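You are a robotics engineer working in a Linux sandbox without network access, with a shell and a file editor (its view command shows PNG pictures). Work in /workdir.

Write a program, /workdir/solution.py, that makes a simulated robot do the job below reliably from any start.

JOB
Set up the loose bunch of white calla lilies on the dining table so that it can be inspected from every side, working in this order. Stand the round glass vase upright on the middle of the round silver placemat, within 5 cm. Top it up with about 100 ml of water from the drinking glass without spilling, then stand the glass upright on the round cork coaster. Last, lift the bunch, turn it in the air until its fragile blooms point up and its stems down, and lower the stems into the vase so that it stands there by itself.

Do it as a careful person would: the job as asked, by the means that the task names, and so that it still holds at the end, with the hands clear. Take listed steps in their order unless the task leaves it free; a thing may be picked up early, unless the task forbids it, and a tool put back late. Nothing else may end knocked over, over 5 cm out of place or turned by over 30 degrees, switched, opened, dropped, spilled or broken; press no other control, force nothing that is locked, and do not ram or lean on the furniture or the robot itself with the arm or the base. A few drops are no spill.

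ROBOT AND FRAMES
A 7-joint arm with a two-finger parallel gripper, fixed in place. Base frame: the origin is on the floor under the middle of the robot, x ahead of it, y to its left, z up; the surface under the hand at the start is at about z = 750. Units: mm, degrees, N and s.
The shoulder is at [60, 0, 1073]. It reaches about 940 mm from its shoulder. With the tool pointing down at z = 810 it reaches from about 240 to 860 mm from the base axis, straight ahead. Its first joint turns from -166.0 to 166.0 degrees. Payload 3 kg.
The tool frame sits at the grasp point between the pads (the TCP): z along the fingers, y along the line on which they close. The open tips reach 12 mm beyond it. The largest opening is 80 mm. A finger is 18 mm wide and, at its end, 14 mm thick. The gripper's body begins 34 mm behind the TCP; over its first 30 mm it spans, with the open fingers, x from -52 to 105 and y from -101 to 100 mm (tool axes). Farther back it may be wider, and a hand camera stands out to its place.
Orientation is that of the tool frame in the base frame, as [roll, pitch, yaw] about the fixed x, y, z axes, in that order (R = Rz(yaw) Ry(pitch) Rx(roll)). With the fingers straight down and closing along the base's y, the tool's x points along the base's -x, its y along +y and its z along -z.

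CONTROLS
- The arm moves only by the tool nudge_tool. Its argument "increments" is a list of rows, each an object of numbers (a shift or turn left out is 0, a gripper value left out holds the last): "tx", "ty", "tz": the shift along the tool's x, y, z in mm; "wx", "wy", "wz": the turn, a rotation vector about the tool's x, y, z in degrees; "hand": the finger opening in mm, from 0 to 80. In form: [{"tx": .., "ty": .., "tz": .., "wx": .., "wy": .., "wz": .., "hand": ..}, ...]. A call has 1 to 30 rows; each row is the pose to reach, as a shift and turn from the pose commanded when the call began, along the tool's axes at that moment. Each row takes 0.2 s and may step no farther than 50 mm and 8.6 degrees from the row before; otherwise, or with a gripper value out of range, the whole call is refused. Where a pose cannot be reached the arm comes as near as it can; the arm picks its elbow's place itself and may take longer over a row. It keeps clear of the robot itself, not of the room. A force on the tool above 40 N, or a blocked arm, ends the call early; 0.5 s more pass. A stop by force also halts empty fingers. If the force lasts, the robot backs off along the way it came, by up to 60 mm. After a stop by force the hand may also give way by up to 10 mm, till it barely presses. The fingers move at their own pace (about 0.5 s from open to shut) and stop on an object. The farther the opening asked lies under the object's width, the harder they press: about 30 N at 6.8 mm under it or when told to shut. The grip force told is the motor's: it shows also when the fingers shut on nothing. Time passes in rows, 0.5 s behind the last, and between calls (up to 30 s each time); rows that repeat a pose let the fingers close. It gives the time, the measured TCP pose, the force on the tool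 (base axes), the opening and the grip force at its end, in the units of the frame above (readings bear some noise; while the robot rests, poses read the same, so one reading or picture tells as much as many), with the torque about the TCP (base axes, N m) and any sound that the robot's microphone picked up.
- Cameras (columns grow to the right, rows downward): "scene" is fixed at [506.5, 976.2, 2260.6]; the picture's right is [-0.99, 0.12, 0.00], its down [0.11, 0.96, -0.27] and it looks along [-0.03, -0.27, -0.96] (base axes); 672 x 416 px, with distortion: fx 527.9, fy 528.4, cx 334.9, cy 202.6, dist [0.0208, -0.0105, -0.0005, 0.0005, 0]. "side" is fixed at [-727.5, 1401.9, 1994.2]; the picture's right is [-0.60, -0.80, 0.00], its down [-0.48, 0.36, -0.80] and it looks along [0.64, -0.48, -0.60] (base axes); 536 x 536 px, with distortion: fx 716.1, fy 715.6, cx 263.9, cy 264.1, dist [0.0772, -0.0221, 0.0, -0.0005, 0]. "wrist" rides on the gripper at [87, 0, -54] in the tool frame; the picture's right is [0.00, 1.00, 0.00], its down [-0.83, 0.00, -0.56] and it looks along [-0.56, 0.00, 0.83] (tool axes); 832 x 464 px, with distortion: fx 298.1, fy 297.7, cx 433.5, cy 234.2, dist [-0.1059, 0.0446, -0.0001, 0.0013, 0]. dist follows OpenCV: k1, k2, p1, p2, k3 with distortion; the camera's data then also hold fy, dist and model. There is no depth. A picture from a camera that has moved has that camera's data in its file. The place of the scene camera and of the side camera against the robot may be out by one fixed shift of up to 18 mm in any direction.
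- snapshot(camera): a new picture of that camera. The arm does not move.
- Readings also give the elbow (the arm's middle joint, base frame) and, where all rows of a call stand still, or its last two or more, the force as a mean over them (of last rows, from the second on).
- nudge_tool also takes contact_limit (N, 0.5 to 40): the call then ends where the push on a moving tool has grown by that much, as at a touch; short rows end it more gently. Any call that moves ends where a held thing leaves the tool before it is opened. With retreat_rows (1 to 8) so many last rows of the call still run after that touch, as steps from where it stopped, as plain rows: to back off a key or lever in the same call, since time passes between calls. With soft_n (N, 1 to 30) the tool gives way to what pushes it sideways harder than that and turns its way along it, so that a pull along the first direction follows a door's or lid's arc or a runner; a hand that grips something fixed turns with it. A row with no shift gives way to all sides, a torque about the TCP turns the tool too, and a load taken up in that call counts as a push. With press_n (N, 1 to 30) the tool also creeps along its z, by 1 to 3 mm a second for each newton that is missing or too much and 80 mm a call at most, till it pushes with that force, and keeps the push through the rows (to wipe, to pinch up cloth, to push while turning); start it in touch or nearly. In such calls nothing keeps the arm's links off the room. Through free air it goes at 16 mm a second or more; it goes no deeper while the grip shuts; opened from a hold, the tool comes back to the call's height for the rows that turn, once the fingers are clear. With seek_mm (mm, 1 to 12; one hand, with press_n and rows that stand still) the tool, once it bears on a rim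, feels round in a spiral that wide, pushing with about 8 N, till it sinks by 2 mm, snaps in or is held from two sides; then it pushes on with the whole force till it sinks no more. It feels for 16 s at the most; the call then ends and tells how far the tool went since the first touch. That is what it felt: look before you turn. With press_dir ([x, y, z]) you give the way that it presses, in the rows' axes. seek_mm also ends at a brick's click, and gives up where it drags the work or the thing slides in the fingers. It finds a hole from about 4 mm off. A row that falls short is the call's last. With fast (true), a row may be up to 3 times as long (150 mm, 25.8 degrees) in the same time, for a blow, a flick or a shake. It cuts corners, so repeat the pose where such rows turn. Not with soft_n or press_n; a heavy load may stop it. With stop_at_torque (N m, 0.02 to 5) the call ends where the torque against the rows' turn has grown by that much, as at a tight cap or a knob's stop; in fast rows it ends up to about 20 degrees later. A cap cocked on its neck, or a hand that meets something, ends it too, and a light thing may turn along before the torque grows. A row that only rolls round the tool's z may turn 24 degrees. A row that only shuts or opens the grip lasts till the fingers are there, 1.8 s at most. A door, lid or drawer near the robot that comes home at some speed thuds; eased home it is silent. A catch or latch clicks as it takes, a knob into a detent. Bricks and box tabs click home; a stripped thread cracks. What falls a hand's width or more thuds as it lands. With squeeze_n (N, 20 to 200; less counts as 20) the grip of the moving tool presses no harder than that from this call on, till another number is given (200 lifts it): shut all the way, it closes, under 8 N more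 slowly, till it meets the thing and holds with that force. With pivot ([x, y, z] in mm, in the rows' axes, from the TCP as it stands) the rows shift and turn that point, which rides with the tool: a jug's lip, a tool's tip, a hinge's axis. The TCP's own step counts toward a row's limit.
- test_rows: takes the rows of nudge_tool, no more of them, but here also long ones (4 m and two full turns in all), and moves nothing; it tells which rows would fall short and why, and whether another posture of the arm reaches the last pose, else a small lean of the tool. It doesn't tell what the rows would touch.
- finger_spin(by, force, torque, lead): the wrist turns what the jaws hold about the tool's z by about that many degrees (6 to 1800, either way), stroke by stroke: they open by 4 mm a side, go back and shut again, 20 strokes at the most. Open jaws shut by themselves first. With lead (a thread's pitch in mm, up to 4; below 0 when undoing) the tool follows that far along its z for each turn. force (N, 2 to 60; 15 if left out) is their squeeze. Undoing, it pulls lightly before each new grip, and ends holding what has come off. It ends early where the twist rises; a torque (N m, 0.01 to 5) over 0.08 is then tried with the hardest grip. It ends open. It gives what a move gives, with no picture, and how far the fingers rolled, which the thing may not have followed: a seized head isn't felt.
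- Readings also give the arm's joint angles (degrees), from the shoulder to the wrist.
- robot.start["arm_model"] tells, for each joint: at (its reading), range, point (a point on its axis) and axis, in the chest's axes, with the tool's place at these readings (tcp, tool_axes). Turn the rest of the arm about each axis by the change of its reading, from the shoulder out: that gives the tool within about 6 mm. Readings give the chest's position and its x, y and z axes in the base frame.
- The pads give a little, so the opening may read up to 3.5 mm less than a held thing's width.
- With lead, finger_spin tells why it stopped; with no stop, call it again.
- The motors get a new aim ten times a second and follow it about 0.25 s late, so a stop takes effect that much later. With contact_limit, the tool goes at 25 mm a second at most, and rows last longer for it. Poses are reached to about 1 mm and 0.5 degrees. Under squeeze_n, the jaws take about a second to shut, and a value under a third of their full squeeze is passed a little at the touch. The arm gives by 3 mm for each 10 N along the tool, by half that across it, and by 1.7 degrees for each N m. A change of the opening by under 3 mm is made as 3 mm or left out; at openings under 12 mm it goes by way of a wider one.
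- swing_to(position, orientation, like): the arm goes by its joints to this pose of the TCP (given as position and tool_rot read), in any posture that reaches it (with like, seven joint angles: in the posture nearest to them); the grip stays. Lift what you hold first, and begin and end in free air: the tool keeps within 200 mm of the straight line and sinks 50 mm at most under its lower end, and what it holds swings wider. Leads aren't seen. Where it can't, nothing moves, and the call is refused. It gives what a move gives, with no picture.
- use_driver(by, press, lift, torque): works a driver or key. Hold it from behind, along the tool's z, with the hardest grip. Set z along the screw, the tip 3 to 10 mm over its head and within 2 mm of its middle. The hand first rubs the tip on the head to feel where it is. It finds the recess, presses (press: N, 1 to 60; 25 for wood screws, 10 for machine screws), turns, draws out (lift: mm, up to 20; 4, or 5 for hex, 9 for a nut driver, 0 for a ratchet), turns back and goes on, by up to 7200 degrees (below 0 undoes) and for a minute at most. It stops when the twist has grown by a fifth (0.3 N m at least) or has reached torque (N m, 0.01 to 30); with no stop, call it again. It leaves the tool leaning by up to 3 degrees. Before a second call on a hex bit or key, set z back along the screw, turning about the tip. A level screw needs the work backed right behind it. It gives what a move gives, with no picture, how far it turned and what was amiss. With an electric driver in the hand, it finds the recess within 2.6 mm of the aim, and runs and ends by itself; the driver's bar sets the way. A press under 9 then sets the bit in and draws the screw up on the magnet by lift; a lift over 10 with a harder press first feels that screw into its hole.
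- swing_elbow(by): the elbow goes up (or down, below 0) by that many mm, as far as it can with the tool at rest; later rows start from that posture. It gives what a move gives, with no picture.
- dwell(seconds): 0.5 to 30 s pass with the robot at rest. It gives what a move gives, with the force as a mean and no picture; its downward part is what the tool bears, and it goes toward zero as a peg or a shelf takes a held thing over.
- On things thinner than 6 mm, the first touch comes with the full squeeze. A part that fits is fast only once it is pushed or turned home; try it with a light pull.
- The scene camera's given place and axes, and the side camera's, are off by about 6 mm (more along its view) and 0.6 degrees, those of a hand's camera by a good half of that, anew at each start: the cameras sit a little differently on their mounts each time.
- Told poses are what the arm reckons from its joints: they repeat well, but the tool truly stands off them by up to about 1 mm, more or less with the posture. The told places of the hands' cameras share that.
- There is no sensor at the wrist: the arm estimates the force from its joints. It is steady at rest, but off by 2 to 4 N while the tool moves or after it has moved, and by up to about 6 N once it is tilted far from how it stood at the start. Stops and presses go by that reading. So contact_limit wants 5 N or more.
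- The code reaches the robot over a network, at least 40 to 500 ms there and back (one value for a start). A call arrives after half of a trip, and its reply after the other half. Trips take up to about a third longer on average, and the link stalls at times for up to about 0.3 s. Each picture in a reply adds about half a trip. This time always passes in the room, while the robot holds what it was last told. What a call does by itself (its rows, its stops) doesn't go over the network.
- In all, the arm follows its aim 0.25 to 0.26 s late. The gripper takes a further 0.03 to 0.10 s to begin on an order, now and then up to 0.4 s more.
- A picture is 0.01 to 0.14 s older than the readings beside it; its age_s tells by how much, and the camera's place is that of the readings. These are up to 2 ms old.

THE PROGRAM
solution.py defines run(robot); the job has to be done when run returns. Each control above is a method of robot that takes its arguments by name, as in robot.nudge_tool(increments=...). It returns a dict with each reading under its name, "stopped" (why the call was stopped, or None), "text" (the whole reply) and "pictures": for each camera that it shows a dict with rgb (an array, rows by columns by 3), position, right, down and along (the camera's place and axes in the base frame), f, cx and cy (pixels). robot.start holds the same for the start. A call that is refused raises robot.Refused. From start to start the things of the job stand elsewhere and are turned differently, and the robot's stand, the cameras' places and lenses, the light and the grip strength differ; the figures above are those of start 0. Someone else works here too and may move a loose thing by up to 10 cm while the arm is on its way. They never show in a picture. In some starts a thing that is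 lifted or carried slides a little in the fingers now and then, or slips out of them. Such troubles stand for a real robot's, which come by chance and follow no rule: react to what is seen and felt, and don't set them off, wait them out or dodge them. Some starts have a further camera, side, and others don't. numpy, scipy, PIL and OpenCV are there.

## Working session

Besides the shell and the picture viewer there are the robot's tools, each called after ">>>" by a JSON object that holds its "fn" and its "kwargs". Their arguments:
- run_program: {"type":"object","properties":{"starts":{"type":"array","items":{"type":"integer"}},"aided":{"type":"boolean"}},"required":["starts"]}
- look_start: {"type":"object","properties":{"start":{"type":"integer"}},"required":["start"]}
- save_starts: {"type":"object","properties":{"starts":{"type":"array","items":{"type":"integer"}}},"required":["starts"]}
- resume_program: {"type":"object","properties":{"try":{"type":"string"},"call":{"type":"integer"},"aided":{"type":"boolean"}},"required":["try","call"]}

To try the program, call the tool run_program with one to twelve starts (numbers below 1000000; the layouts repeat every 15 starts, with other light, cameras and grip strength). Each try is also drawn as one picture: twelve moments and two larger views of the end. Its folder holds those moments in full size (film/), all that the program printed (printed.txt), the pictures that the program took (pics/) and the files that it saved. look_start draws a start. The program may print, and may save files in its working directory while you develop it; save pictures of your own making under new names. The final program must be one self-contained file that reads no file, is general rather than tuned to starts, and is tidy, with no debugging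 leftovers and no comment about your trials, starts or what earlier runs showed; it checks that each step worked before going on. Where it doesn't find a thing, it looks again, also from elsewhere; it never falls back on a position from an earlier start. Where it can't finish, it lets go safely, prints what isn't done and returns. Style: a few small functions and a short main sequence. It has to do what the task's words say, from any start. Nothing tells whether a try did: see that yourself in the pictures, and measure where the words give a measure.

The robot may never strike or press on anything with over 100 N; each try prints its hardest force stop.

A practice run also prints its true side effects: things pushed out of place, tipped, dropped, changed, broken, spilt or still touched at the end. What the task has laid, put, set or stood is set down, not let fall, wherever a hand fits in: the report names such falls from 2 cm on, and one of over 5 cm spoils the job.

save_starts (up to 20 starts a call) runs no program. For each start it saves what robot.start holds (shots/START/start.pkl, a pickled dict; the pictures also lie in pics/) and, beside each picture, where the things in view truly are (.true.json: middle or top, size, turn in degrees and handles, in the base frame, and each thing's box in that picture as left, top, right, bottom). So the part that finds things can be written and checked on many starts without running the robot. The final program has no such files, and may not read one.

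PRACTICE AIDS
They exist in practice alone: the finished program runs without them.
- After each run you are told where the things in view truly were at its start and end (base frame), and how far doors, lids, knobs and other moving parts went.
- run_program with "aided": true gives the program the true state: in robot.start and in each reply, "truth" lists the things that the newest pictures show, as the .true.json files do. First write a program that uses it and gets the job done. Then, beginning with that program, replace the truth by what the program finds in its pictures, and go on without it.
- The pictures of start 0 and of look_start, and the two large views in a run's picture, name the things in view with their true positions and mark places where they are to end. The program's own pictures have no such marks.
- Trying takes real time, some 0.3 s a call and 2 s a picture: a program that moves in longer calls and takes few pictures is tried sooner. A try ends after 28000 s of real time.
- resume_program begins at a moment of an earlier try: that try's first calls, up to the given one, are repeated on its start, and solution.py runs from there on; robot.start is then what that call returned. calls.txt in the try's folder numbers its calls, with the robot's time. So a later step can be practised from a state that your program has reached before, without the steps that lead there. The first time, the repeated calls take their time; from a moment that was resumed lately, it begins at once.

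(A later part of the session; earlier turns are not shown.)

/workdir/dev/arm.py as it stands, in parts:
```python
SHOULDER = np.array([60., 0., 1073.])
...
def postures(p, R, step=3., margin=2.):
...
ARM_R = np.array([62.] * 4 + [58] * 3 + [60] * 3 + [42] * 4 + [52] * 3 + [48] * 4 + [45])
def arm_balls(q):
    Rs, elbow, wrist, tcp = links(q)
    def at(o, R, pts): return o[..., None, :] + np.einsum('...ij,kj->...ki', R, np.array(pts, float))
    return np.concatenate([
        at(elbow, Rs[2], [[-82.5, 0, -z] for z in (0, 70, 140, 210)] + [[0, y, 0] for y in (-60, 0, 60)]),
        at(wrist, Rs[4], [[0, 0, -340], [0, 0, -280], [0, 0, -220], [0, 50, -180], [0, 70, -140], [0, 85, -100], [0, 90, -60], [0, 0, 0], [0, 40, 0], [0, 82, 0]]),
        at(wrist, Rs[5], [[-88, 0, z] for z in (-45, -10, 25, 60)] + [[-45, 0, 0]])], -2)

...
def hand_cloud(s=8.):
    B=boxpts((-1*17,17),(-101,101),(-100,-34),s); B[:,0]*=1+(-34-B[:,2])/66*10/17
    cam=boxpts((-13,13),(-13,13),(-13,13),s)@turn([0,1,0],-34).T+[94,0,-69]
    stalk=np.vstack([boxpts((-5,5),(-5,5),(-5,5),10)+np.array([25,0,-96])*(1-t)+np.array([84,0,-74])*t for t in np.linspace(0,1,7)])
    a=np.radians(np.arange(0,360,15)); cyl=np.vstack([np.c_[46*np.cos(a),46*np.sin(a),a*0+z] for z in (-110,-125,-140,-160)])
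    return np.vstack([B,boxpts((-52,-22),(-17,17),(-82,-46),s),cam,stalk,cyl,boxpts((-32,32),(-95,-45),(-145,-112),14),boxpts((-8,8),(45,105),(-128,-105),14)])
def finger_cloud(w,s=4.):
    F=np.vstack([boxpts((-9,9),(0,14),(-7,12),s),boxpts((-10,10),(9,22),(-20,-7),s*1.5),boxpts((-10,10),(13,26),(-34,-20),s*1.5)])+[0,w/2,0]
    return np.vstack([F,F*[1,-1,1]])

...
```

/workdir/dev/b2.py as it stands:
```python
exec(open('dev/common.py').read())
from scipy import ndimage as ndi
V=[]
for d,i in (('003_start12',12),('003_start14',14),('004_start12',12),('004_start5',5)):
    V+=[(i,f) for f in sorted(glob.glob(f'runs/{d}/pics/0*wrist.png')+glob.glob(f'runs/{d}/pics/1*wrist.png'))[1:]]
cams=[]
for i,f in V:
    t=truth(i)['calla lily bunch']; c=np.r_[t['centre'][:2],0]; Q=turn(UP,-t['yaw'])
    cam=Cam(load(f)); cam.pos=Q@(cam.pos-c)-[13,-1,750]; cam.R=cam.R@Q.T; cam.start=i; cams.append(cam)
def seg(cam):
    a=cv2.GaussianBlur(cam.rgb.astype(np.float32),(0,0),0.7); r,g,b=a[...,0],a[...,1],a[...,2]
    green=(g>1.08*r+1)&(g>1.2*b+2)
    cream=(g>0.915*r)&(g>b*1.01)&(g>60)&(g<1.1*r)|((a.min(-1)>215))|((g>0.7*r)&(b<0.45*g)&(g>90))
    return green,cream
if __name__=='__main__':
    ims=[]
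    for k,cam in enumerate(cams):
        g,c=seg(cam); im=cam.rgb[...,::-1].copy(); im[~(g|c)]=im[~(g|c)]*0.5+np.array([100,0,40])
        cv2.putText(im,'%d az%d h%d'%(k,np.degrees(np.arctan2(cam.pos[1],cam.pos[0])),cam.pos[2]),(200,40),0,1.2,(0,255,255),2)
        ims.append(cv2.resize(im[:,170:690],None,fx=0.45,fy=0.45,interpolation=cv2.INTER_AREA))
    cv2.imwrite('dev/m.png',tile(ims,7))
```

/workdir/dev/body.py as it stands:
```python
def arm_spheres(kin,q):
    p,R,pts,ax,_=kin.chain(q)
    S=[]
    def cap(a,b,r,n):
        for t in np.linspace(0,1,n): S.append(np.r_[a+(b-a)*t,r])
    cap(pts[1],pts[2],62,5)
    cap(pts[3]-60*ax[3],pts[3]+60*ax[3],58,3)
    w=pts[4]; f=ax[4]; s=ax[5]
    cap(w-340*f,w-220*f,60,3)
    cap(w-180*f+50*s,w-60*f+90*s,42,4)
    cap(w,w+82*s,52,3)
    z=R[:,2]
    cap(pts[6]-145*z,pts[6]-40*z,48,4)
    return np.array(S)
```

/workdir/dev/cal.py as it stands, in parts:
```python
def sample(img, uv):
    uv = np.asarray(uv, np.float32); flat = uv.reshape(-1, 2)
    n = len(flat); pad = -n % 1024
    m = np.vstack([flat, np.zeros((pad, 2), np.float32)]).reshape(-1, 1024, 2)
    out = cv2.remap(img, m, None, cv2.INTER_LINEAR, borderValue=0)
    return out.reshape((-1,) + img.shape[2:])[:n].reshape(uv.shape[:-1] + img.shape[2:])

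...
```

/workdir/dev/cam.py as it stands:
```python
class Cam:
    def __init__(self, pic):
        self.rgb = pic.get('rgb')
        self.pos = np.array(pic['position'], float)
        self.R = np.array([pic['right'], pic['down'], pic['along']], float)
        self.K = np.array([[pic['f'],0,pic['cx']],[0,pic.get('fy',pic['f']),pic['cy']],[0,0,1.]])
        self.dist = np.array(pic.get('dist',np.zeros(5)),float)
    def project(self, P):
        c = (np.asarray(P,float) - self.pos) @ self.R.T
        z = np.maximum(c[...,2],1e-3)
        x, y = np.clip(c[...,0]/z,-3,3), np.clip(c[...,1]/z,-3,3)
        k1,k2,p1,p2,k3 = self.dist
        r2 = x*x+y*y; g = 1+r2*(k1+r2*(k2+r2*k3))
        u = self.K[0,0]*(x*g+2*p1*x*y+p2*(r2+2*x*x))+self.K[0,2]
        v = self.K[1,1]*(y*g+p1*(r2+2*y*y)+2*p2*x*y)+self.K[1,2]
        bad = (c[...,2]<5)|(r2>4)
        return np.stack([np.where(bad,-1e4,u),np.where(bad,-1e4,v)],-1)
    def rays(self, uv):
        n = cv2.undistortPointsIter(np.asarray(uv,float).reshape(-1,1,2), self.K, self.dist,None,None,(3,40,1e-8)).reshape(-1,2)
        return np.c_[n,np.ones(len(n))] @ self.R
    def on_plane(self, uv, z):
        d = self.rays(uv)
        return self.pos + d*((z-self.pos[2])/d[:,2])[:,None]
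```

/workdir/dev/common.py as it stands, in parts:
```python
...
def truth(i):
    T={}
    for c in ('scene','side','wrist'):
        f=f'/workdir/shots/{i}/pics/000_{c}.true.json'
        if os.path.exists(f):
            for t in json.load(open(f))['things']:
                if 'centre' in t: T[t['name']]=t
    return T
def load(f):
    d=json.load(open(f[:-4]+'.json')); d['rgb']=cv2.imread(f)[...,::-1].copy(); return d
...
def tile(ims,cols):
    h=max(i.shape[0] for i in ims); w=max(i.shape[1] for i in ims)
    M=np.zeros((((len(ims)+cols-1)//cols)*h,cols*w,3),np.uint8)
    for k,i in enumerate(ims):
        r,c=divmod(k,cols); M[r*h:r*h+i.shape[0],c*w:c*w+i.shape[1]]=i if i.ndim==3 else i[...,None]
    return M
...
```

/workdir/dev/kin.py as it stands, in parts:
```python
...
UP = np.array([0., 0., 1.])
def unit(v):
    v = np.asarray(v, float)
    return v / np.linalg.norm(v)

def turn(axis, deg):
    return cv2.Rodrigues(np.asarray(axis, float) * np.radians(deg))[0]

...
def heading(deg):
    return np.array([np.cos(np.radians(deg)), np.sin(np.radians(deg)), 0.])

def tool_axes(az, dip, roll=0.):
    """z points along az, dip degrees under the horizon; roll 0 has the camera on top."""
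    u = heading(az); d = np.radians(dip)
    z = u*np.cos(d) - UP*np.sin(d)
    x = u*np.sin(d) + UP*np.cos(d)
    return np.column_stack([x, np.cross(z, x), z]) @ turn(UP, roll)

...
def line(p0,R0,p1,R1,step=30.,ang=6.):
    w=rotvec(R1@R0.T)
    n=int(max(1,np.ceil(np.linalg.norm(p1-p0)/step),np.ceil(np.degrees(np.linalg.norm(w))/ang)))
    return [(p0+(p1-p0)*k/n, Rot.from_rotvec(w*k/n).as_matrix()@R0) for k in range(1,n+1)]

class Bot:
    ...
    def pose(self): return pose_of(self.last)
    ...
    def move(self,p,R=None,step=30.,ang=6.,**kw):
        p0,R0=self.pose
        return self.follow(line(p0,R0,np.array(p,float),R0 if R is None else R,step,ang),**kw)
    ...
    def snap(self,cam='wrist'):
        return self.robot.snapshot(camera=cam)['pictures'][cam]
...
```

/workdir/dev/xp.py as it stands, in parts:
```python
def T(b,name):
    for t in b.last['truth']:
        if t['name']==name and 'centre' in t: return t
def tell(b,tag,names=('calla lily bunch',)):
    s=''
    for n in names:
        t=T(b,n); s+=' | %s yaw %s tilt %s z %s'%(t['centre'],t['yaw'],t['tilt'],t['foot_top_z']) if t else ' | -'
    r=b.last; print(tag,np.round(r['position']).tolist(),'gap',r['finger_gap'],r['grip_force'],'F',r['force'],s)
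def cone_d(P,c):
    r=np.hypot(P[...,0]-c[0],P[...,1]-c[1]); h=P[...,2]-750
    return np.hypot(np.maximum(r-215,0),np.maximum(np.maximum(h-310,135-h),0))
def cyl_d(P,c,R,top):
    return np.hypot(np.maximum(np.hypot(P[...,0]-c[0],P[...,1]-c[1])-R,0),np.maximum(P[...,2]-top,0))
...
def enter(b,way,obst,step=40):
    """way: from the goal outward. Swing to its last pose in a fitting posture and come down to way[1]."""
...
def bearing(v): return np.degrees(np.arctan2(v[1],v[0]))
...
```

View /workdir/dev/m.png

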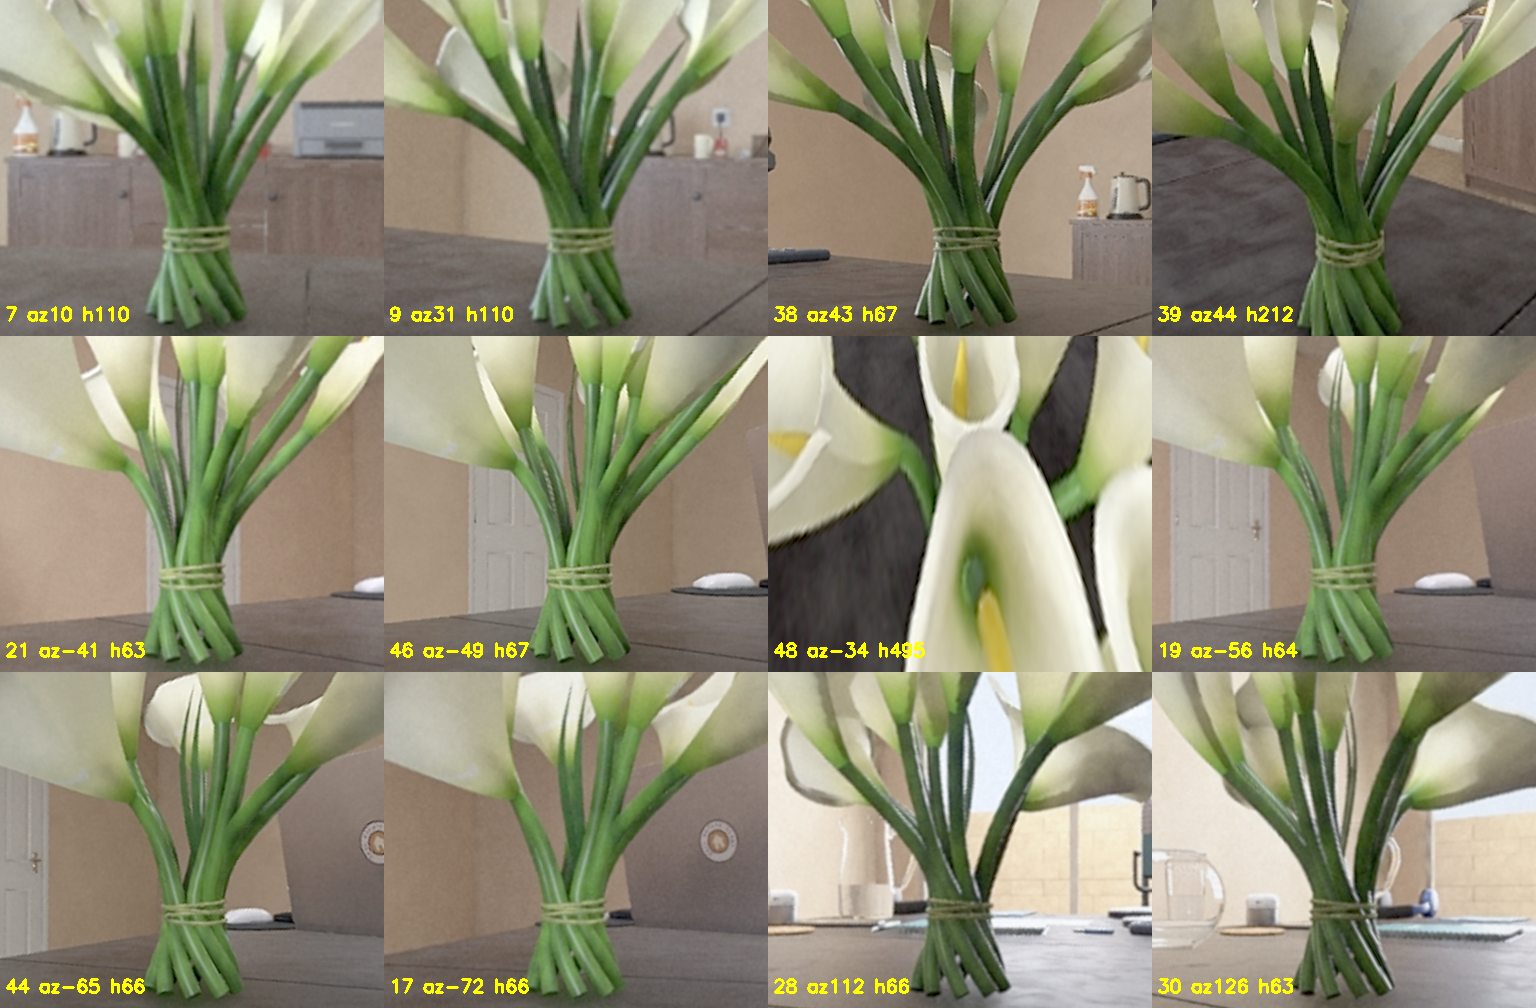

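```bash
cd /workdir; cat > dev/b8.py <<'E'
__name__='x'
exec(open('dev/b2.py').read())
from scipy.optimize import minimize
CAL={12:[2.6,0.5,5.3],14:[0.4,0.5,1.0],5:[0.7,3.0,4.2]}
for c in cams: c.pos=c.pos+np.array(CAL[c.start])@c.R; c.pos0=c.pos.copy(); c.R0=c.R.copy()
fm=np.zeros((464,832),np.uint8)
cv2.fillPoly(fm,[np.array([[110,464],[255,305],[335,305],[335,410],[260,464]]),np.array([[530,305],[615,305],[760,464],[600,464],[530,410]])],1)
S=2.
gx=np.arange(-240,240,S); gy=np.arange(-190,190,S); gz=np.arange(0,320,S)
masks=[]
for k,cam in enumerate(cams):
    g,c=seg(cam); m=(g|c)
    if k in (28,30,31,33,38,39): m|=cam.rgb.max(-1)<35
    m=cv2.morphologyEx(m.astype(np.uint8),cv2.MORPH_CLOSE,np.ones((2,2)),anchor=(0,0)) if 0 else m.astype(np.uint8)
    hole,n=ndi.label(m==0); sz=np.bincount(hole.ravel()); m[(sz[hole]<12)]=1
    masks.append((cv2.GaussianBlur(np.maximum(m,fm).astype(np.float32),(0,0),0.6),g.astype(np.float32)))
P=np.stack(np.meshgrid(gx.astype('f'),gy.astype('f'),gz.astype('f'),indexing='ij'),-1).reshape(-1,3)
def samp(m,uv):
    return 1-sample(1-m,uv)
miss=np.zeros(len(P),np.float32); alive=np.arange(len(P))
for cam,(m,g) in zip(cams,masks):
    for a in range(0,len(alive),1000000):
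        I=alive[a:a+1000000]; miss[I]+=1-samp(m,cam.project(P[I]))
    alive=alive[miss[alive]<10]
print(len(alive)); A=P[alive]
def setc(st,x):
    for c in cams:
        if c.start==st:
            W=Rot.from_rotvec(np.radians(x[:3])).as_matrix(); R=W@c.R0
            f=np.array([0,38,82.]); pos=c.pos0+f@c.R0-f@R+x[3:6]@R
            Y=turn(UP,x[8]); c.R=R@Y.T; c.pos=Y@pos+[x[6],x[7],0]
X={s:np.zeros(9) for s in CAL}; sub=A[::9]
def missof(st,Q): return sum(1-samp(m,c.project(Q)) for c,(m,g) in zip(cams,masks) if c.start==st)
M={s:missof(s,sub) for s in CAL}
for it in range(2):
    for st in (12,5,14):
        rest=sum(M[s] for s in CAL if s!=st)
        def f(x):
            setc(st,x); t=rest+missof(st,sub)
            return -np.exp(-t/1.5).sum()/100+0.3*((x/[.35,.35,.35,.5,.7,1,.4,.4,.4])**2).sum()
        f0=f(X[st]); r=minimize(f,X[st],method='Powell',options=dict(maxfev=250,xtol=0.05,direc=np.eye(9)*0.3)); X[st]=r.x; setc(st,r.x); M[st]=missof(st,sub)
        print(st,f0,r.fun,r.x.round(2),flush=True)
miss[:]=99; miss[alive]=sum(missof(s,A) for s in CAL)
gr=np.zeros(len(P),np.float32)
for cam,(m,g) in zip(cams,masks):
    if cam.pos[2]<150: gr[alive]+=sample(g,cam.project(A))/sum(c.pos[2]<150 for c in cams)
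sh=(len(gx),len(gy),len(gz))
np.savez_compressed('dev/bunch2.npz',miss=miss.reshape(sh).astype('f2'),gr=gr.reshape(sh).astype('f2'),gx=gx,gy=gy,gz=gz)
pickle.dump([dict(rgb=c.rgb,position=c.pos,right=c.R[0],down=c.R[1],along=c.R[2],f=c.K[0,0],fy=c.K[1,1],cx=c.K[0,2],cy=c.K[1,2],dist=c.dist,mask=m[0]) for c,m in zip(cams,masks)],open('dev/cams.pkl','wb'))
E
time python3 dev/b8.py
cat > dev/b9.py <<'E'
exec(open('dev/common.py').read())
d=np.load('dev/bunch2.npz'); miss,gr,gx,gy,gz=[d[k] for k in ('miss','gr','gx','gy','gz')]
def sl(z,w,s):
    k=int(z/2); v=np.clip(1-miss[:,:,k].astype('f')/6,0,1)[...,None]; g=gr[:,:,k].astype('f')[...,None]
    im=(v*(g*np.array([0,255,0])+(1-g)*255)).astype(np.uint8)
    im=im.transpose(1,0,2); n=int(2*w*s)
    M=np.array([[2*s,0,(gx[0]+w)*s],[0,-2*s,(w-gy[0])*s]])
    im=cv2.warpAffine(im,M,(n,n),flags=cv2.INTER_LINEAR)
    for r in range(-200,201,50):
        cv2.line(im,(0,int(n/2+r*s)),(n,int(n/2+r*s)),(120,60,0));cv2.line(im,(int(n/2+r*s),0),(int(n/2+r*s),n),(120,60,0))
    cv2.putText(im,str(z),(4,20),0,0.7,(0,255,255),2); return im
cv2.imwrite('dev/m.png',tile([sl(z,100,1.6) for z in (10,50,66,80,90,100,110,120,130,140)]+[sl(z,200,0.8) for z in (150,160,170,180,196,210,226,240,260,280)],5))
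E
python3 dev/b9.py
```

```text
772618
12 -193.47412109375 -196.06938740941075 [ 0.05  0.15 -0.16 -0.08 -0.52 -0.93 -0.07  0.43 -0.16]
5 -197.0272216796875 -198.92369297237218 [ 0.22 -0.07  0.12  0.11 -0.04 -0.77  0.08 -0.18  0.07]
14 -199.3662567138672 -199.73472620772924 [-0.2  -0.08  0.02  0.04 -0.11 -0.24  0.02 -0.03  0.  ]
12 -198.92404744359044 -199.19278058625406 [ 0.09  0.13 -0.13 -0.09 -0.43 -1.17 -0.11  0.29 -0.1 ]
5 -199.58435276241124 -199.6240146478541 [ 0.25 -0.08  0.14  0.1   0.   -0.85  0.09 -0.21  0.11]
14 -200.04171778487768 -200.05766577488828 [-0.17 -0.11  0.02  0.04 -0.11 -0.24  0.02 -0.03 -0.  ]
real	1m37.376s
user	3m6.265s
sys	0m3.289s
```

View /workdir/dev/m.png

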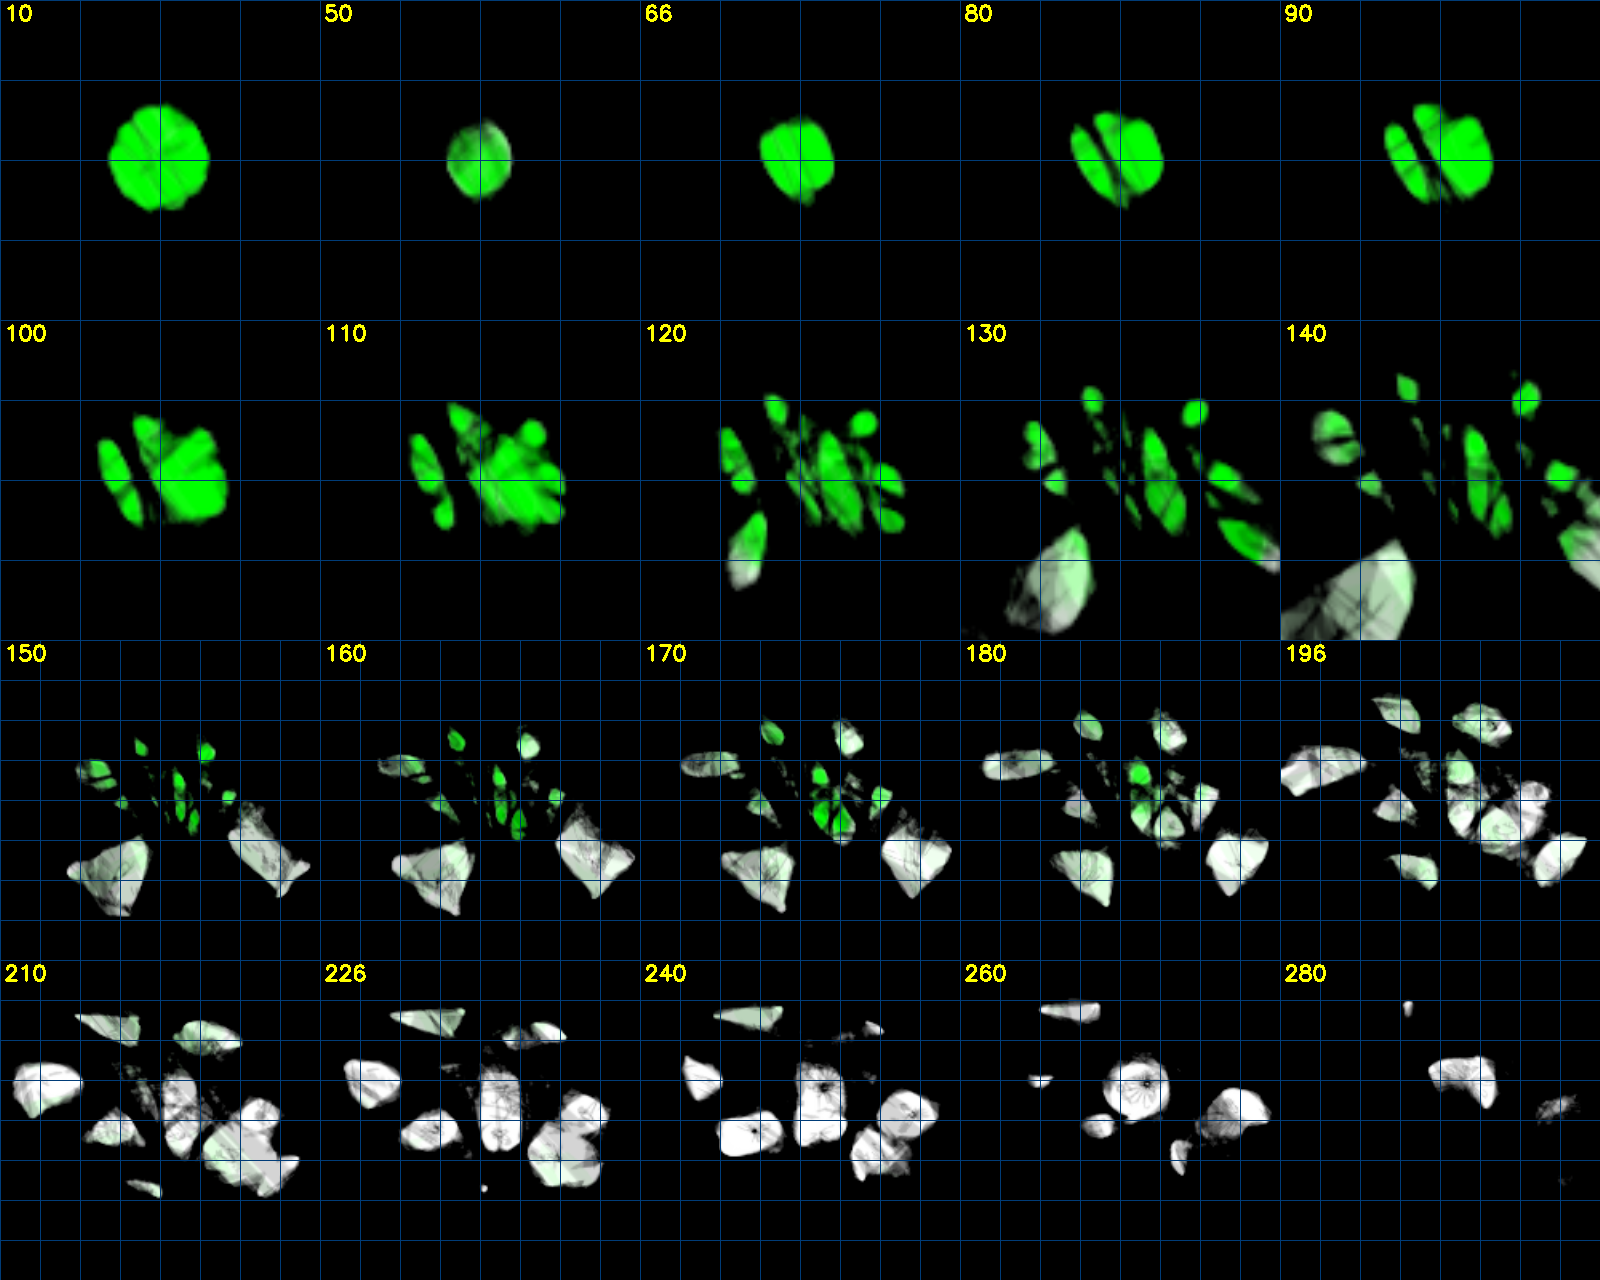

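```bash
cd /workdir; cat > dev/g5.py <<'E'
exec(open('dev/common.py').read())
from scipy import ndimage as ndi
d=np.load('dev/bunch2.npz'); miss,gr,gx,gy,gz=[d[k] for k in ('miss','gr','gx','gy','gz')]
if not os.path.exists('dev/D2.npy'):
    occ=(miss<3.5)|((miss<6.5)&(gz>135)&(gr<0.4)); lab,n=ndi.label(occ); sz=np.bincount(lab.ravel()); sz[0]=0; occ=sz[lab]>150
    occ=ndi.binary_opening(occ,iterations=1)|((miss<2)&occ)
    O=np.pad(occ,30); D=np.where(O,1-ndi.distance_transform_edt(O)*2,ndi.distance_transform_edt(~O)*2-1).astype('f2'); np.save('dev/D2.npy',D)
D=np.load('dev/D2.npy').astype('f'); org=np.array([gx[0],gy[0],0])-60
def dist(P):
    I=np.rint((P-org)/2).astype(int); J=np.clip(I,0,np.array(D.shape)-1); return D[J[...,0],J[...,1],J[...,2]]+2*np.linalg.norm(I-J,axis=-1)
def vase_d(P,drop=0):
    h=P[...,2]+7+drop; r=np.hypot(P[...,0],P[...,1])
    s=np.abs(np.hypot(r,h-55)-74)-1.5; top=(h-55)>np.hypot(r,h-55)*(52/74)
    return np.where(top,np.hypot(r-50.5,h-106.5)-3,s)
def trace(p,z1,R=9):
    out=[]; p=np.array(p,float); v=np.zeros(2); s=4 if z1>p[2] else -4
    for z in range(int(p[2]),z1,s):
        w=np.clip(1-miss[:,:,z//2].astype('f')/3,0,1); c=p[:2]+v
        for it in range(5):
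            m=w*(np.hypot(gx[:,None]-c[0],gy[None]-c[1])<R); c=np.array([(m*gx[:,None]).sum(),(m*gy[None]).sum()])/(m.sum()+1e-9)
        v=0.5*v+0.5*(c-p[:2]); p=np.r_[c,z]; out.append(np.r_[p,np.sqrt(m.sum()*4/np.pi)])
    return np.array(out)
if __name__=='__main__':
    for n,p,z1 in (('C',(33,29,112),164),('D',(-12,42,112),170),('B',(66,3,132),164),('E',(-50,22,120),144),('F',(-40,-2,128),160),('G',(-22,-22,108),124),('A',(56,-25,116),132)):
        print(n,' '.join(str(r.round().astype(int).tolist()) for r in trace(p,z1,10)))
E
python3 dev/g5.py
```

```text
C [34, 30, 112, 7] [37, 33, 116, 7] [40, 36, 120, 7] [43, 38, 124, 7] [45, 41, 128, 7] [48, 44, 132, 7] [52, 47, 136, 6] [54, 51, 140, 7] [55, 54, 144, 8] [57, 57, 148, 8] [58, 60, 152, 9] [60, 63, 156, 10] [61, 66, 160, 10]
D [-13, 39, 112, 6] [-14, 42, 116, 6] [-15, 45, 120, 6] [-16, 47, 124, 6] [-17, 49, 128, 5] [-18, 51, 132, 5] [-19, 54, 136, 5] [-21, 57, 140, 5] [-22, 60, 144, 5] [-24, 63, 148, 5] [-26, 67, 152, 5] [-27, 70, 156, 6] [-27, 74, 160, 6] [-26, 77, 164, 5] [-29, 83, 168, 6]
B [67, 2, 132, 8] [71, 2, 136, 7] [75, 3, 140, 7] [79, 3, 144, 7] [83, 4, 148, 7] [87, 4, 152, 6] [90, 4, 156, 6] [95, 4, 160, 7]
E [-44, 23, 120, 5] [-47, 24, 124, 6] [-50, 25, 128, 7] [-53, 27, 132, 6] [-59, 32, 136, 6] [-66, 35, 140, 7]
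F [-40, -1, 128, 6] [-42, -1, 132, 5] [-42, -1, 136, 4] [-44, -2, 140, 4] [-47, -3, 144, 3] [-48, -3, 148, 3] [-49, -4, 152, 4] [-50, -5, 156, 5]
G [-21, -20, 108, 6] [-23, -23, 112, 6] [-25, -26, 116, 6] [-28, -31, 120, 7]
A [49, -21, 116, 5] [55, -24, 120, 5] [62, -27, 124, 5] [70, -32, 128, 6]
```

```bash
cd /workdir; cat > dev/g6.py <<'E'
__name__='x'
exec(open('dev/g5.py').read())
STEM={'C':[(34,30,112),(40,36,120),(45.5,41.5,128),(51.5,47.5,136),(55.5,54,144),(58.5,60,152)],
'D':[(-13,39,112),(-15,45,120),(-17,49.5,128),(-19.5,54,136),(-22,60,144),(-25,67,152),(-27,74,160)],
'B':[(55,2,120),(63,2,128),(71,2,136),(79,3,144),(87,4,152),(95,4,160)],
'E':[(-39,21,112),(-44,23,120),(-51,26,128),(-59,31,136)],'F':[(-37,-1,120),(-40,-1,128),(-43,-1,136),(-47,-3,144),(-50,-4,152)],
'G':[(-18,-16,100),(-21,-20,108),(-25,-26,116),(-28,-31,120)],'A':[(43,-18,110),(49,-21,115),(55,-24,119),(62,-27,123),(70,-32,127)]}
def at(n,h):
    S=np.array(STEM[n],float); f=lambda z:np.array([np.interp(z,S[:,2],S[:,k]) for k in range(3)]); return f(h),unit(f(h+5)-f(h-5))
H=hand_cloud(8); F=finger_cloud(28,4)
def grip(n,h,az,dip,side,s=3,mis=0):
    c,t=at(n,h); z=tool_axes(az+180,dip)[:,2]; y=unit(np.cross(z,t))*side; R=np.column_stack([np.cross(y,z),y,z])@turn(UP,mis)
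    return c-z*s,R
def clear(p,R,az):
    P=H@R.T+p; Q=F@R.T+p
    a=min(dist(P).min(),P[:,2].min()); f=dist(Q).min(); v=min(vase_d(P).min(),vase_d(Q).min())
    if min(a,f,v)<1: return a,f,v,-9
    u=heading(az); w=min(min(dist(P+u*k).min(),dist(Q+u*k).min()+2) for k in (6,12,20,30,45,60,80,100,130))
    return a,f,v,w
def place(i):
    t=truth(i)['calla lily bunch']; return np.r_[t['centre'][:2],750]+turn(UP,t['yaw'])@[13,-1,0],t['yaw']
def arm_c(p,R,c,yaw):
    Y=turn(UP,yaw); Q=postures(c+Y@p,Y@R,step=3)
    if not len(Q): return -50,None
    B=(arm_balls(Q)-c)@Y
    d=(np.minimum(dist(B),B[...,2])-ARM_R).min(1)
    return d.max(),Q[d.argmax()]
if len(__import__('sys').argv)>1:
  PL={i:place(i) for i in (1,0,2,5,12)}
  for n,a0 in (('C',45),('B',0),('D',110),('E',155),('G',-125),('A',-25),('F',180)):
    S=np.array(STEM[n]); res=[]
    for h in range(int(S[0,2])+4,int(S[-1,2])-1,4):
        for az in range(a0-70,a0+71,7):
            for dip in range(-24,31,4):
                for side in (1,-1):
                    p,R=grip(n,h,az,dip,side); c=clear(p,R,az)
                    if min(c)>=2: res.append((min(c[0],c[1]+3,c[2],c[3]+2),h,az,dip,side,c,p,R))
    print(n,len(res))
    for i,pl in PL.items():
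        L=[(min(r[0],arm_c(r[6],r[7],*pl)[0]),r) for r in res]; L=sorted([l for l in L if l[0]>0],key=lambda l:-l[0])
        for s,r in L[:3]: print('  start',i,len(L),'score %.0f'%s,r[1:5],np.round(r[5]),'arm %.0f'%arm_c(r[6],r[7],*pl)[0],'x',r[7][:,0].round(2))
E
time python3 dev/g6.py go
```

```text
C 104
  start 2 8 score 6 (140, 45, -16, -1) [10.  3. 25.  4.] arm 22 x [-0.08 -0.31 -0.95]
  start 2 8 score 5 (136, 45, -16, -1) [ 7.  2. 22.  4.] arm 18 x [-0.13 -0.26 -0.96]
  start 2 8 score 5 (132, 45, -12, -1) [ 5.  3. 23.  6.] arm 31 x [-0.13 -0.16 -0.98]
  start 5 17 score 6 (140, 45, -16, -1) [10.  3. 25.  4.] arm 22 x [-0.08 -0.31 -0.95]
  start 5 17 score 5 (136, 45, -16, -1) [ 7.  2. 22.  4.] arm 18 x [-0.13 -0.26 -0.96]
  start 5 17 score 5 (132, 45, -12, -1) [ 5.  3. 23.  6.] arm 31 x [-0.13 -0.16 -0.98]
  start 12 8 score 4 (140, 87, -20, 1) [ 5.  3. 18.  3.] arm 4 x [0.38 0.3  0.88]
  start 12 8 score 4 (136, 80, -16, -1) [4. 3. 9. 4.] arm 4 x [-0.41 -0.19 -0.89]
  start 12 8 score 2 (136, 80, -16, 1) [ 2.  3. 21.  4.] arm 4 x [0.41 0.19 0.89]
B 0
D 68
  start 12 52 score 7 (136, 103, -16, -1) [7. 5. 9. 8.] arm 18 x [ 0.19 -0.24 -0.95]
  start 12 52 score 7 (144, 103, -20, -1) [7. 5. 7. 6.] arm 9 x [ 0.2  -0.3  -0.93]
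  start 12 52 score 6 (136, 96, -16, -1) [6. 5. 8. 8.] arm 18 x [ 0.23 -0.25 -0.94]
E 0
G 0
A 0
F 0
real	0m11.951s
user	0m11.800s
sys	0m0.157s
```

```bash
cd /workdir; cat >> dev/xp.py <<'E'
def vase_in(b):
    v=np.array(T(b,'glass vase')['centre']); m=np.array(T(b,'round placemat')['centre'])
    R=tool_axes(bearing(v-SHOULDER),90,180); p=np.r_[v[:2],855]; q=np.r_[m[:2],857]
    b.move(np.r_[b.pose[0][:2],1100]); b.move(p+UP*200,R,hand=45); b.move(p,R,step=20); b.grip(80,3)
    b.move(p+UP*14,R,step=5); b.move(q+UP*12,R,step=20); b.move(q-UP*1,R,step=4); b.grip(45,3); b.move(q+UP*250,R); tell(b,'vase',('glass vase',))
def bunch_frame(b):
    t=T(b,'calla lily bunch'); Y=turn(UP,t['yaw']); return np.r_[t['centre'][:2],750]+Y@[13,-1,0],Y
E
python3 - <<'E'
import os; os.chdir('/workdir')
import sys; sys.argv=['x']
exec(open('dev/g6.py').read())
for g in (('C',136,45,-16,-1),('C',132,45,-12,-1),('D',136,103,-16,-1)):
    p,R=grip(*g); print(g,p.round(1).tolist(),R.round(4).tolist())
E
cat > dev/e10.py <<'E'
def run(robot):
    b=Bot(robot); vase_in(b); b.snap('scene'); b.snap('wrist')
E
cat dev/kin.py dev/arm.py dev/xp.py dev/e10.py > solution.py
```

```text
('C', 136, 45, -16, -1) [53.5, 49.5, 135.2] [[-0.1311, 0.7217, -0.6797], [-0.2571, -0.6869, -0.6797], [-0.9574, 0.0856, 0.2756]]
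('C', 132, 45, -12, -1) [50.6, 46.6, 131.4] [[-0.1339, 0.7097, -0.6917], [-0.1601, -0.7043, -0.6917], [-0.978, 0.0181, 0.2079]]
('D', 136, 103, -16, -1) [-20.1, 56.8, 135.2] [[0.1924, 0.9572, 0.2162], [-0.2359, 0.259, -0.9366], [-0.9525, 0.1292, 0.2756]]
```

>>> {"fn": "run_program", "kwargs": {"starts": [5], "aided": true}}

```text
start 5: the program ran to its end; ended at 25 s after 11 calls; force stops 0; side effects: none; picture: runs/012_start5/film.png
truly, at the start (base frame, mm): glass vase middle [500.0, -160.0, 805.0], turned 180.0 degrees; round placemat middle [484.0, -466.0, 751.0], turned 180.0 degrees; drinking glass middle [354.0, -152.0, 805.0], turned 58.0 degrees; cork coaster middle [341.0, 45.0, 753.0], turned 174.0 degrees; calla lily bunch middle [842.0, -249.0, 903.0], turned 180.0 degrees; glass vase top [500.0, -160.0, 757.0], turned 180.0 degrees
truly, at the end (base frame, mm): glass vase middle [484.0, -467.0, 806.0], turned -180.0 degrees; round placemat middle [484.0, -466.0, 751.0], turned 180.0 degrees; drinking glass middle [354.0, -152.0, 805.0], turned 58.0 degrees; cork coaster middle [341.0, 45.0, 753.0], turned 174.0 degrees; calla lily bunch middle [842.0, -249.0, 903.0], turned 180.0 degrees; glass vase top [484.0, -467.0, 759.0], turned -180.0 degrees; escape key middle [614.0, -657.0, 766.0], slid to -0.0 (shut 0.0, open 2.0); laptop lid middle [754.0, -671.0, 872.0], turned to 101.5 degrees (shut 0.0, open 105.0); grave key middle [605.0, -671.0, 766.0], slid to -0.0 (shut 0.0, open 2.0); dim key middle [631.0, -666.0, 765.0], slid to -0.0 (shut 0.0, open 2.0); tab key middle [600.0, -690.0, 766.0], slid to -0.0 (shut 0.0, open 2.0); 1 key middle [622.0, -681.0, 765.0], slid to -0.0 (shut 0.0, open 2.0); caps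 lock key middle [593.0, -708.0, 766.0], slid to -0.0 (shut 0.0, open 2.0); bright key middle [649.0, -676.0, 765.0], slid to -0.0 (shut 0.0, open 2.0); 2 key middle [639.0, -690.0, 765.0], slid to -0.0 (shut 0.0, open 2.0); Q key middle [621.0, -702.0, 765.0], slid to -0.0 (shut 0.0, open 2.0)
truly, parts that move: dial turns from 0 (shut) to 355 (open) degrees: 0 at the start, 0 to 0 on the way, 0 at the end; escape key slides from 0 (shut) to 2 (open) mm: -0 at the start, -0 to -0 on the way, -0 at the end; grave key slides from 0 (shut) to 2 (open) mm: -0 at the start, -0 to -0 on the way, -0 at the end; dim key slides from 0 (shut) to 2 (open) mm: -0 at the start, -0 to -0 on the way, -0 at the end; tab key slides from 0 (shut) to 2 (open) mm: -0 at the start, -0 to -0 on the way, -0 at the end; 1 key slides from 0 (shut) to 2 (open) mm: -0 at the start, -0 to -0 on the way, -0 at the end; caps lock key slides from 0 (shut) to 2 (open) mm: -0 at the start, -0 to -0 on the way, -0 at the end; bright key slides from 0 (shut) to 2 (open) mm: -0 at the start, -0 to -0 on the way, -0 at the end
vase [485.0, -466.0, 1107.0] gap 44.7 0.1 F [-0.8, 0.8, -1.3]  | [484.0, -467.0, 806.0] yaw -180.0 tilt 0 z [752.0, 861.0]
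```

```bash
cd /workdir; cat > dev/e11.py <<'E'
def run(robot):
    b=Bot(robot); b.last['truth']=robot.snapshot(camera='scene')['truth']
    c,Y=bunch_frame(b); m=np.array([484,-466.])
    p=c+Y@[53.5,49.5,135.2]; R=Y@Rot.from_matrix([[-0.1311,0.7217,-0.6797],[-0.2571,-0.6869,-0.6797],[-0.9574,0.0856,0.2756]]).as_matrix(); u=Y@heading(45)
    way=[(p,R),(p+u*60,R),(p+u*170,R),(p+u*170+UP*250,R)]
    b.grip(28,2)
    enter(b,way,lambda B:np.minimum(cone_d(B,c)+60,cyl_d(B,m,76,862)))
    b.snap(); tell(b,'pre'); b.move(p+u*20,R,step=10); b.snap(); tell(b,'20'); b.move(p,R,step=4); tell(b,'at'); b.snap()
    b.grip(0,3); tell(b,'grip'); b.snap()
    b.move(p+UP*15,R,step=3); tell(b,'lift'); b.snap()
    b.move(p+UP*60,R,step=10); tell(b,'lift'); b.last=robot.dwell(seconds=15); tell(b,'dwell'); b.snap(); b.snap('side')
E
cat dev/kin.py dev/arm.py dev/xp.py dev/e11.py > solution.py; tail -3 runs/012_start5/calls.txt
```

```text
9 24.4 s nudge_tool
10 24.7 s snapshot
11 25.1 s snapshot
```

>>> {"fn": "resume_program", "kwargs": {"try": "runs/012_start5", "call": 9, "aided": true}}

```text
start 5: the program ran to its end; ended at 64 s after 18 calls; force stops 0; side effects: none; picture: runs/013_start5/film.png
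truly, at the start (base frame, mm): glass vase middle [500.0, -160.0, 805.0], turned 180.0 degrees; round placemat middle [484.0, -466.0, 751.0], turned 180.0 degrees; drinking glass middle [354.0, -152.0, 805.0], turned 58.0 degrees; cork coaster middle [341.0, 45.0, 753.0], turned 174.0 degrees; calla lily bunch middle [842.0, -249.0, 903.0], turned 180.0 degrees; glass vase top [500.0, -160.0, 757.0], turned 180.0 degrees
truly, at the end (base frame, mm): glass vase middle [566.0, -375.0, 806.0], turned -166.0 degrees; round placemat middle [485.0, -465.0, 751.0], turned 180.0 degrees; drinking glass middle [354.0, -152.0, 805.0], turned 58.0 degrees; cork coaster middle [341.0, 45.0, 753.0], turned 174.0 degrees; calla lily bunch middle [849.0, 211.0, 867.0], turned -167.0 degrees; laptop lid middle [754.0, -673.0, 873.0], turned to 100.3 degrees (shut 0.0, open 105.0); grave key middle [606.0, -671.0, 765.0], slid to -0.0 (shut 0.0, open 2.0); 1 key middle [623.0, -680.0, 765.0], slid to -0.0 (shut 0.0, open 2.0)
truly, parts that move: dial turns from 0 (shut) to 355 (open) degrees: 0 at the start, 0 to 0 on the way, 0 at the end; escape key slides from 0 (shut) to 2 (open) mm: -0 at the start, -0 to -0 on the way, -0 at the end; grave key slides from 0 (shut) to 2 (open) mm: -0 at the start, -0 to -0 on the way, -0 at the end; dim key slides from 0 (shut) to 2 (open) mm: -0 at the start, -0 to -0 on the way, -0 at the end; tab key slides from 0 (shut) to 2 (open) mm: -0 at the start, -0 to -0 on the way, -0 at the end; 1 key slides from 0 (shut) to 2 (open) mm: -0 at the start, -0 to -0 on the way, -0 at the end; caps lock key slides from 0 (shut) to 2 (open) mm: -0 at the start, -0 to -0 on the way, -0 at the end; bright key slides from 0 (shut) to 2 (open) mm: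 -0 at the start, -0 to -0 on the way, -0 at the end
posture [ -37.   71.   -2.   63.  108.   97. -129.] clear -45.0 lim 27.0 E 0.0 dq 0.3
STOPPED stopped in row 7: the arm was blocked; the commanded pose is now the measured one
STOPPED stopped in row 3: the arm was blocked (hand on something outside); the commanded pose is now the measured one
pre [673.0, -404.0, 935.0] gap 27.8 0.1 F [0.7, 1.3, 3.3]  | [842.0, -249.0, 903.0] yaw 180.0 tilt 0 z [747.0, 1058.0]
STOPPED stopped in row 5: the arm was blocked (hand on something outside); the commanded pose is now the measured one
20 [692.0, -389.0, 933.0] gap 27.8 0.1 F [0.2, 0.5, 3.4]  | [842.0, -249.0, 903.0] yaw 180.0 tilt 0 z [747.0, 1058.0]
STOPPED stopped in row 11: the arm was blocked (hand on something outside); the commanded pose is now the measured one
at [715.0, -370.0, 931.0] gap 27.8 0.1 F [-0.5, 1.1, 3.6]  | [842.0, -249.0, 903.0] yaw 180.0 tilt 0 z [747.0, 1058.0]
grip [715.0, -369.0, 931.0] gap 0.0 33.7 F [-0.9, 0.0, 3.0]  | [842.0, -249.0, 903.0] yaw 180.0 tilt 0 z [747.0, 1058.0]
STOPPED stopped in row 15: the arm was blocked (hand on something outside); the commanded pose is now the measured one
lift [741.0, -346.0, 930.0] gap 0.0 34.5 F [-0.9, -0.1, 3.7]  | [842.0, -249.0, 903.0] yaw -180.0 tilt 0 z [747.0, 1058.0]
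lift [775.0, -298.0, 944.0] gap 0.0 33.8 F [-1.7, -0.5, 3.3]  | [780.0, 120.0, 900.0] yaw -173.0 tilt 150 z [675.0, 1125.0]
dwell [775.0, -298.0, 944.0] gap 0.0 34.4 F [-1.8, -0.4, 3.4]  | [849.0, 211.0, 867.0] yaw -167.0 tilt 154 z [622.0, 1112.0]
```

```bash
cd /workdir; cat > dev/g7.py <<'E'
import sys; A=sys.argv; sys.argv=['x']
exec(open('dev/g6.py').read())
F=finger_cloud(70,5); H=hand_cloud(9)
def pose(x):
    az,dip,roll,h,s=x; R=tool_axes(az+180,dip,roll); return np.array([0,0,h])-R[:,2]*s,R
def hand_c(x):
    p,R=pose(x); P=H@R.T+p; t=P[:,2].min()+3; c=min(dist(P).min(),t)
    if c<2: return c
    u=heading(x[0]); return min(c,min(dist(P+u*k).min() for k in (8,16,25,35,50,65,80,100,120)))
def arm_c(p,R,c,yaw):
    Y=turn(UP,yaw); Q=postures(c+Y@p,Y@R,step=3)
    if not len(Q): return -50,None
    B=(arm_balls(Q)-c)@Y
    d=(np.minimum(np.minimum(dist(B),B[...,2]),np.linalg.norm(B-[345,218,57],axis=-1)-76)-ARM_R).min(1)
    return d.max(),Q[d.argmax()]
if len(A)>1:
  PL={i:place(i) for i in (1,0,6,2,5,12)}
  for s in (4,8):
    print('s',s)
    for az in range(-150,101,8):
        L=[]
        for dip in range(-4,25,4):
            for roll in range(-24,25,6):
                for h in (44,50,56,62,68,74,80):
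                    x=(az,dip,roll,h,s); c=hand_c(x)
                    if c>=2: L.append((c,x))
        if not L: continue
        L.sort(key=lambda l:-l[0]); out='az %d n %d best %.0f %s |'%(az,len(L),L[0][0],L[0][1][1:4])
        for i,pl in PL.items():
            M=[(min(c,arm_c(*pose(x),*pl)[0]),x) for c,x in L[:60]]; m=max(M)
            if m[0]>0: out+=' [%d] %.0f %s'%(i,m[0],m[1][1:4])
        print(out,flush=True)
E
time python3 dev/g7.py go
```

```text
s 4
az -150 n 2 best 4 (-4, -12, 62) |
az -142 n 1 best 3 (-4, -18, 74) | [12] 3 (-4, -18, 74)
az -102 n 7 best 7 (0, 18, 62) | [12] 7 (0, 18, 62)
az -94 n 25 best 8 (0, 18, 62) | [12] 8 (0, 18, 62)
az -86 n 40 best 10 (-4, 12, 68) | [5] 7 (8, 6, 50) [12] 8 (0, 12, 62)
az -78 n 41 best 9 (-4, 6, 68) | [5] 6 (0, 6, 62) [12] 6 (0, 6, 62)
az -70 n 40 best 8 (-4, 0, 68) | [2] 3 (0, -6, 80) [5] 7 (0, 0, 56) [12] 7 (0, 0, 56)
az -62 n 26 best 9 (-4, -6, 68) | [12] 8 (4, -6, 56)
az -54 n 27 best 10 (-4, -12, 68) | [12] 9 (0, -12, 62)
az -46 n 18 best 7 (4, -18, 56) | [12] 7 (4, -18, 56)
az -38 n 11 best 6 (12, -24, 50) |
az 58 n 2 best 5 (0, 24, 68) |
az 66 n 10 best 6 (-4, 18, 68) | [12] 3 (12, 12, 44)
az 74 n 15 best 6 (-4, 6, 62) | [12] 6 (0, 6, 56)
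az 82 n 18 best 7 (-4, 0, 68) | [12] 7 (0, 0, 56)
az 90 n 25 best 7 (0, -6, 62) | [12] 7 (0, -6, 62)
az 98 n 18 best 6 (4, -18, 56) | [12] 6 (4, -18, 56)
s 8
az -150 n 7 best 5 (-4, -12, 68) | [12] 5 (0, -12, 56)
az -142 n 6 best 5 (0, -18, 62) | [12] 5 (0, -18, 62)
az -102 n 8 best 7 (0, 18, 62) | [12] 7 (0, 18, 62)
az -94 n 27 best 8 (4, 18, 56) | [12] 8 (4, 18, 56)
az -86 n 49 best 11 (-4, 12, 74) | [5] 7 (8, 6, 56) [12] 10 (0, 12, 62)
az -78 n 49 best 11 (-4, 6, 68) | [5] 9 (0, 6, 62) [12] 9 (0, 6, 62)
az -70 n 56 best 9 (-4, 0, 68) | [6] 0 (4, -6, 80) [2] 6 (0, -6, 80) [5] 8 (0, 0, 62) [12] 8 (4, 0, 56)
az -62 n 38 best 10 (-4, -6, 68) | [6] 1 (-4, 0, 68) [2] 1 (-4, 0, 68) [5] 2 (-4, 0, 68) [12] 9 (4, -6, 56)
az -54 n 32 best 9 (-4, -12, 68) | [12] 9 (0, -12, 62)
az -46 n 25 best 9 (4, -18, 62) | [12] 9 (4, -18, 62)
az -38 n 14 best 6 (12, -24, 50) | [12] 1 (8, -24, 62)
az 58 n 6 best 5 (0, 24, 68) | [12] 0 (4, 24, 62)
az 66 n 16 best 7 (-4, 18, 68) | [12] 4 (8, 12, 50)
az 74 n 17 best 6 (0, 6, 56) | [12] 5 (4, 6, 56)
az 82 n 23 best 7 (0, 0, 56) | [12] 7 (4, 0, 56)
az 90 n 34 best 10 (0, -6, 62) | [12] 10 (0, -6, 62)
az 98 n 35 best 9 (-4, -12, 68) | [12] 8 (4, -12, 56)
real	0m8.035s
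user	0m7.643s
sys	0m0.248s
```

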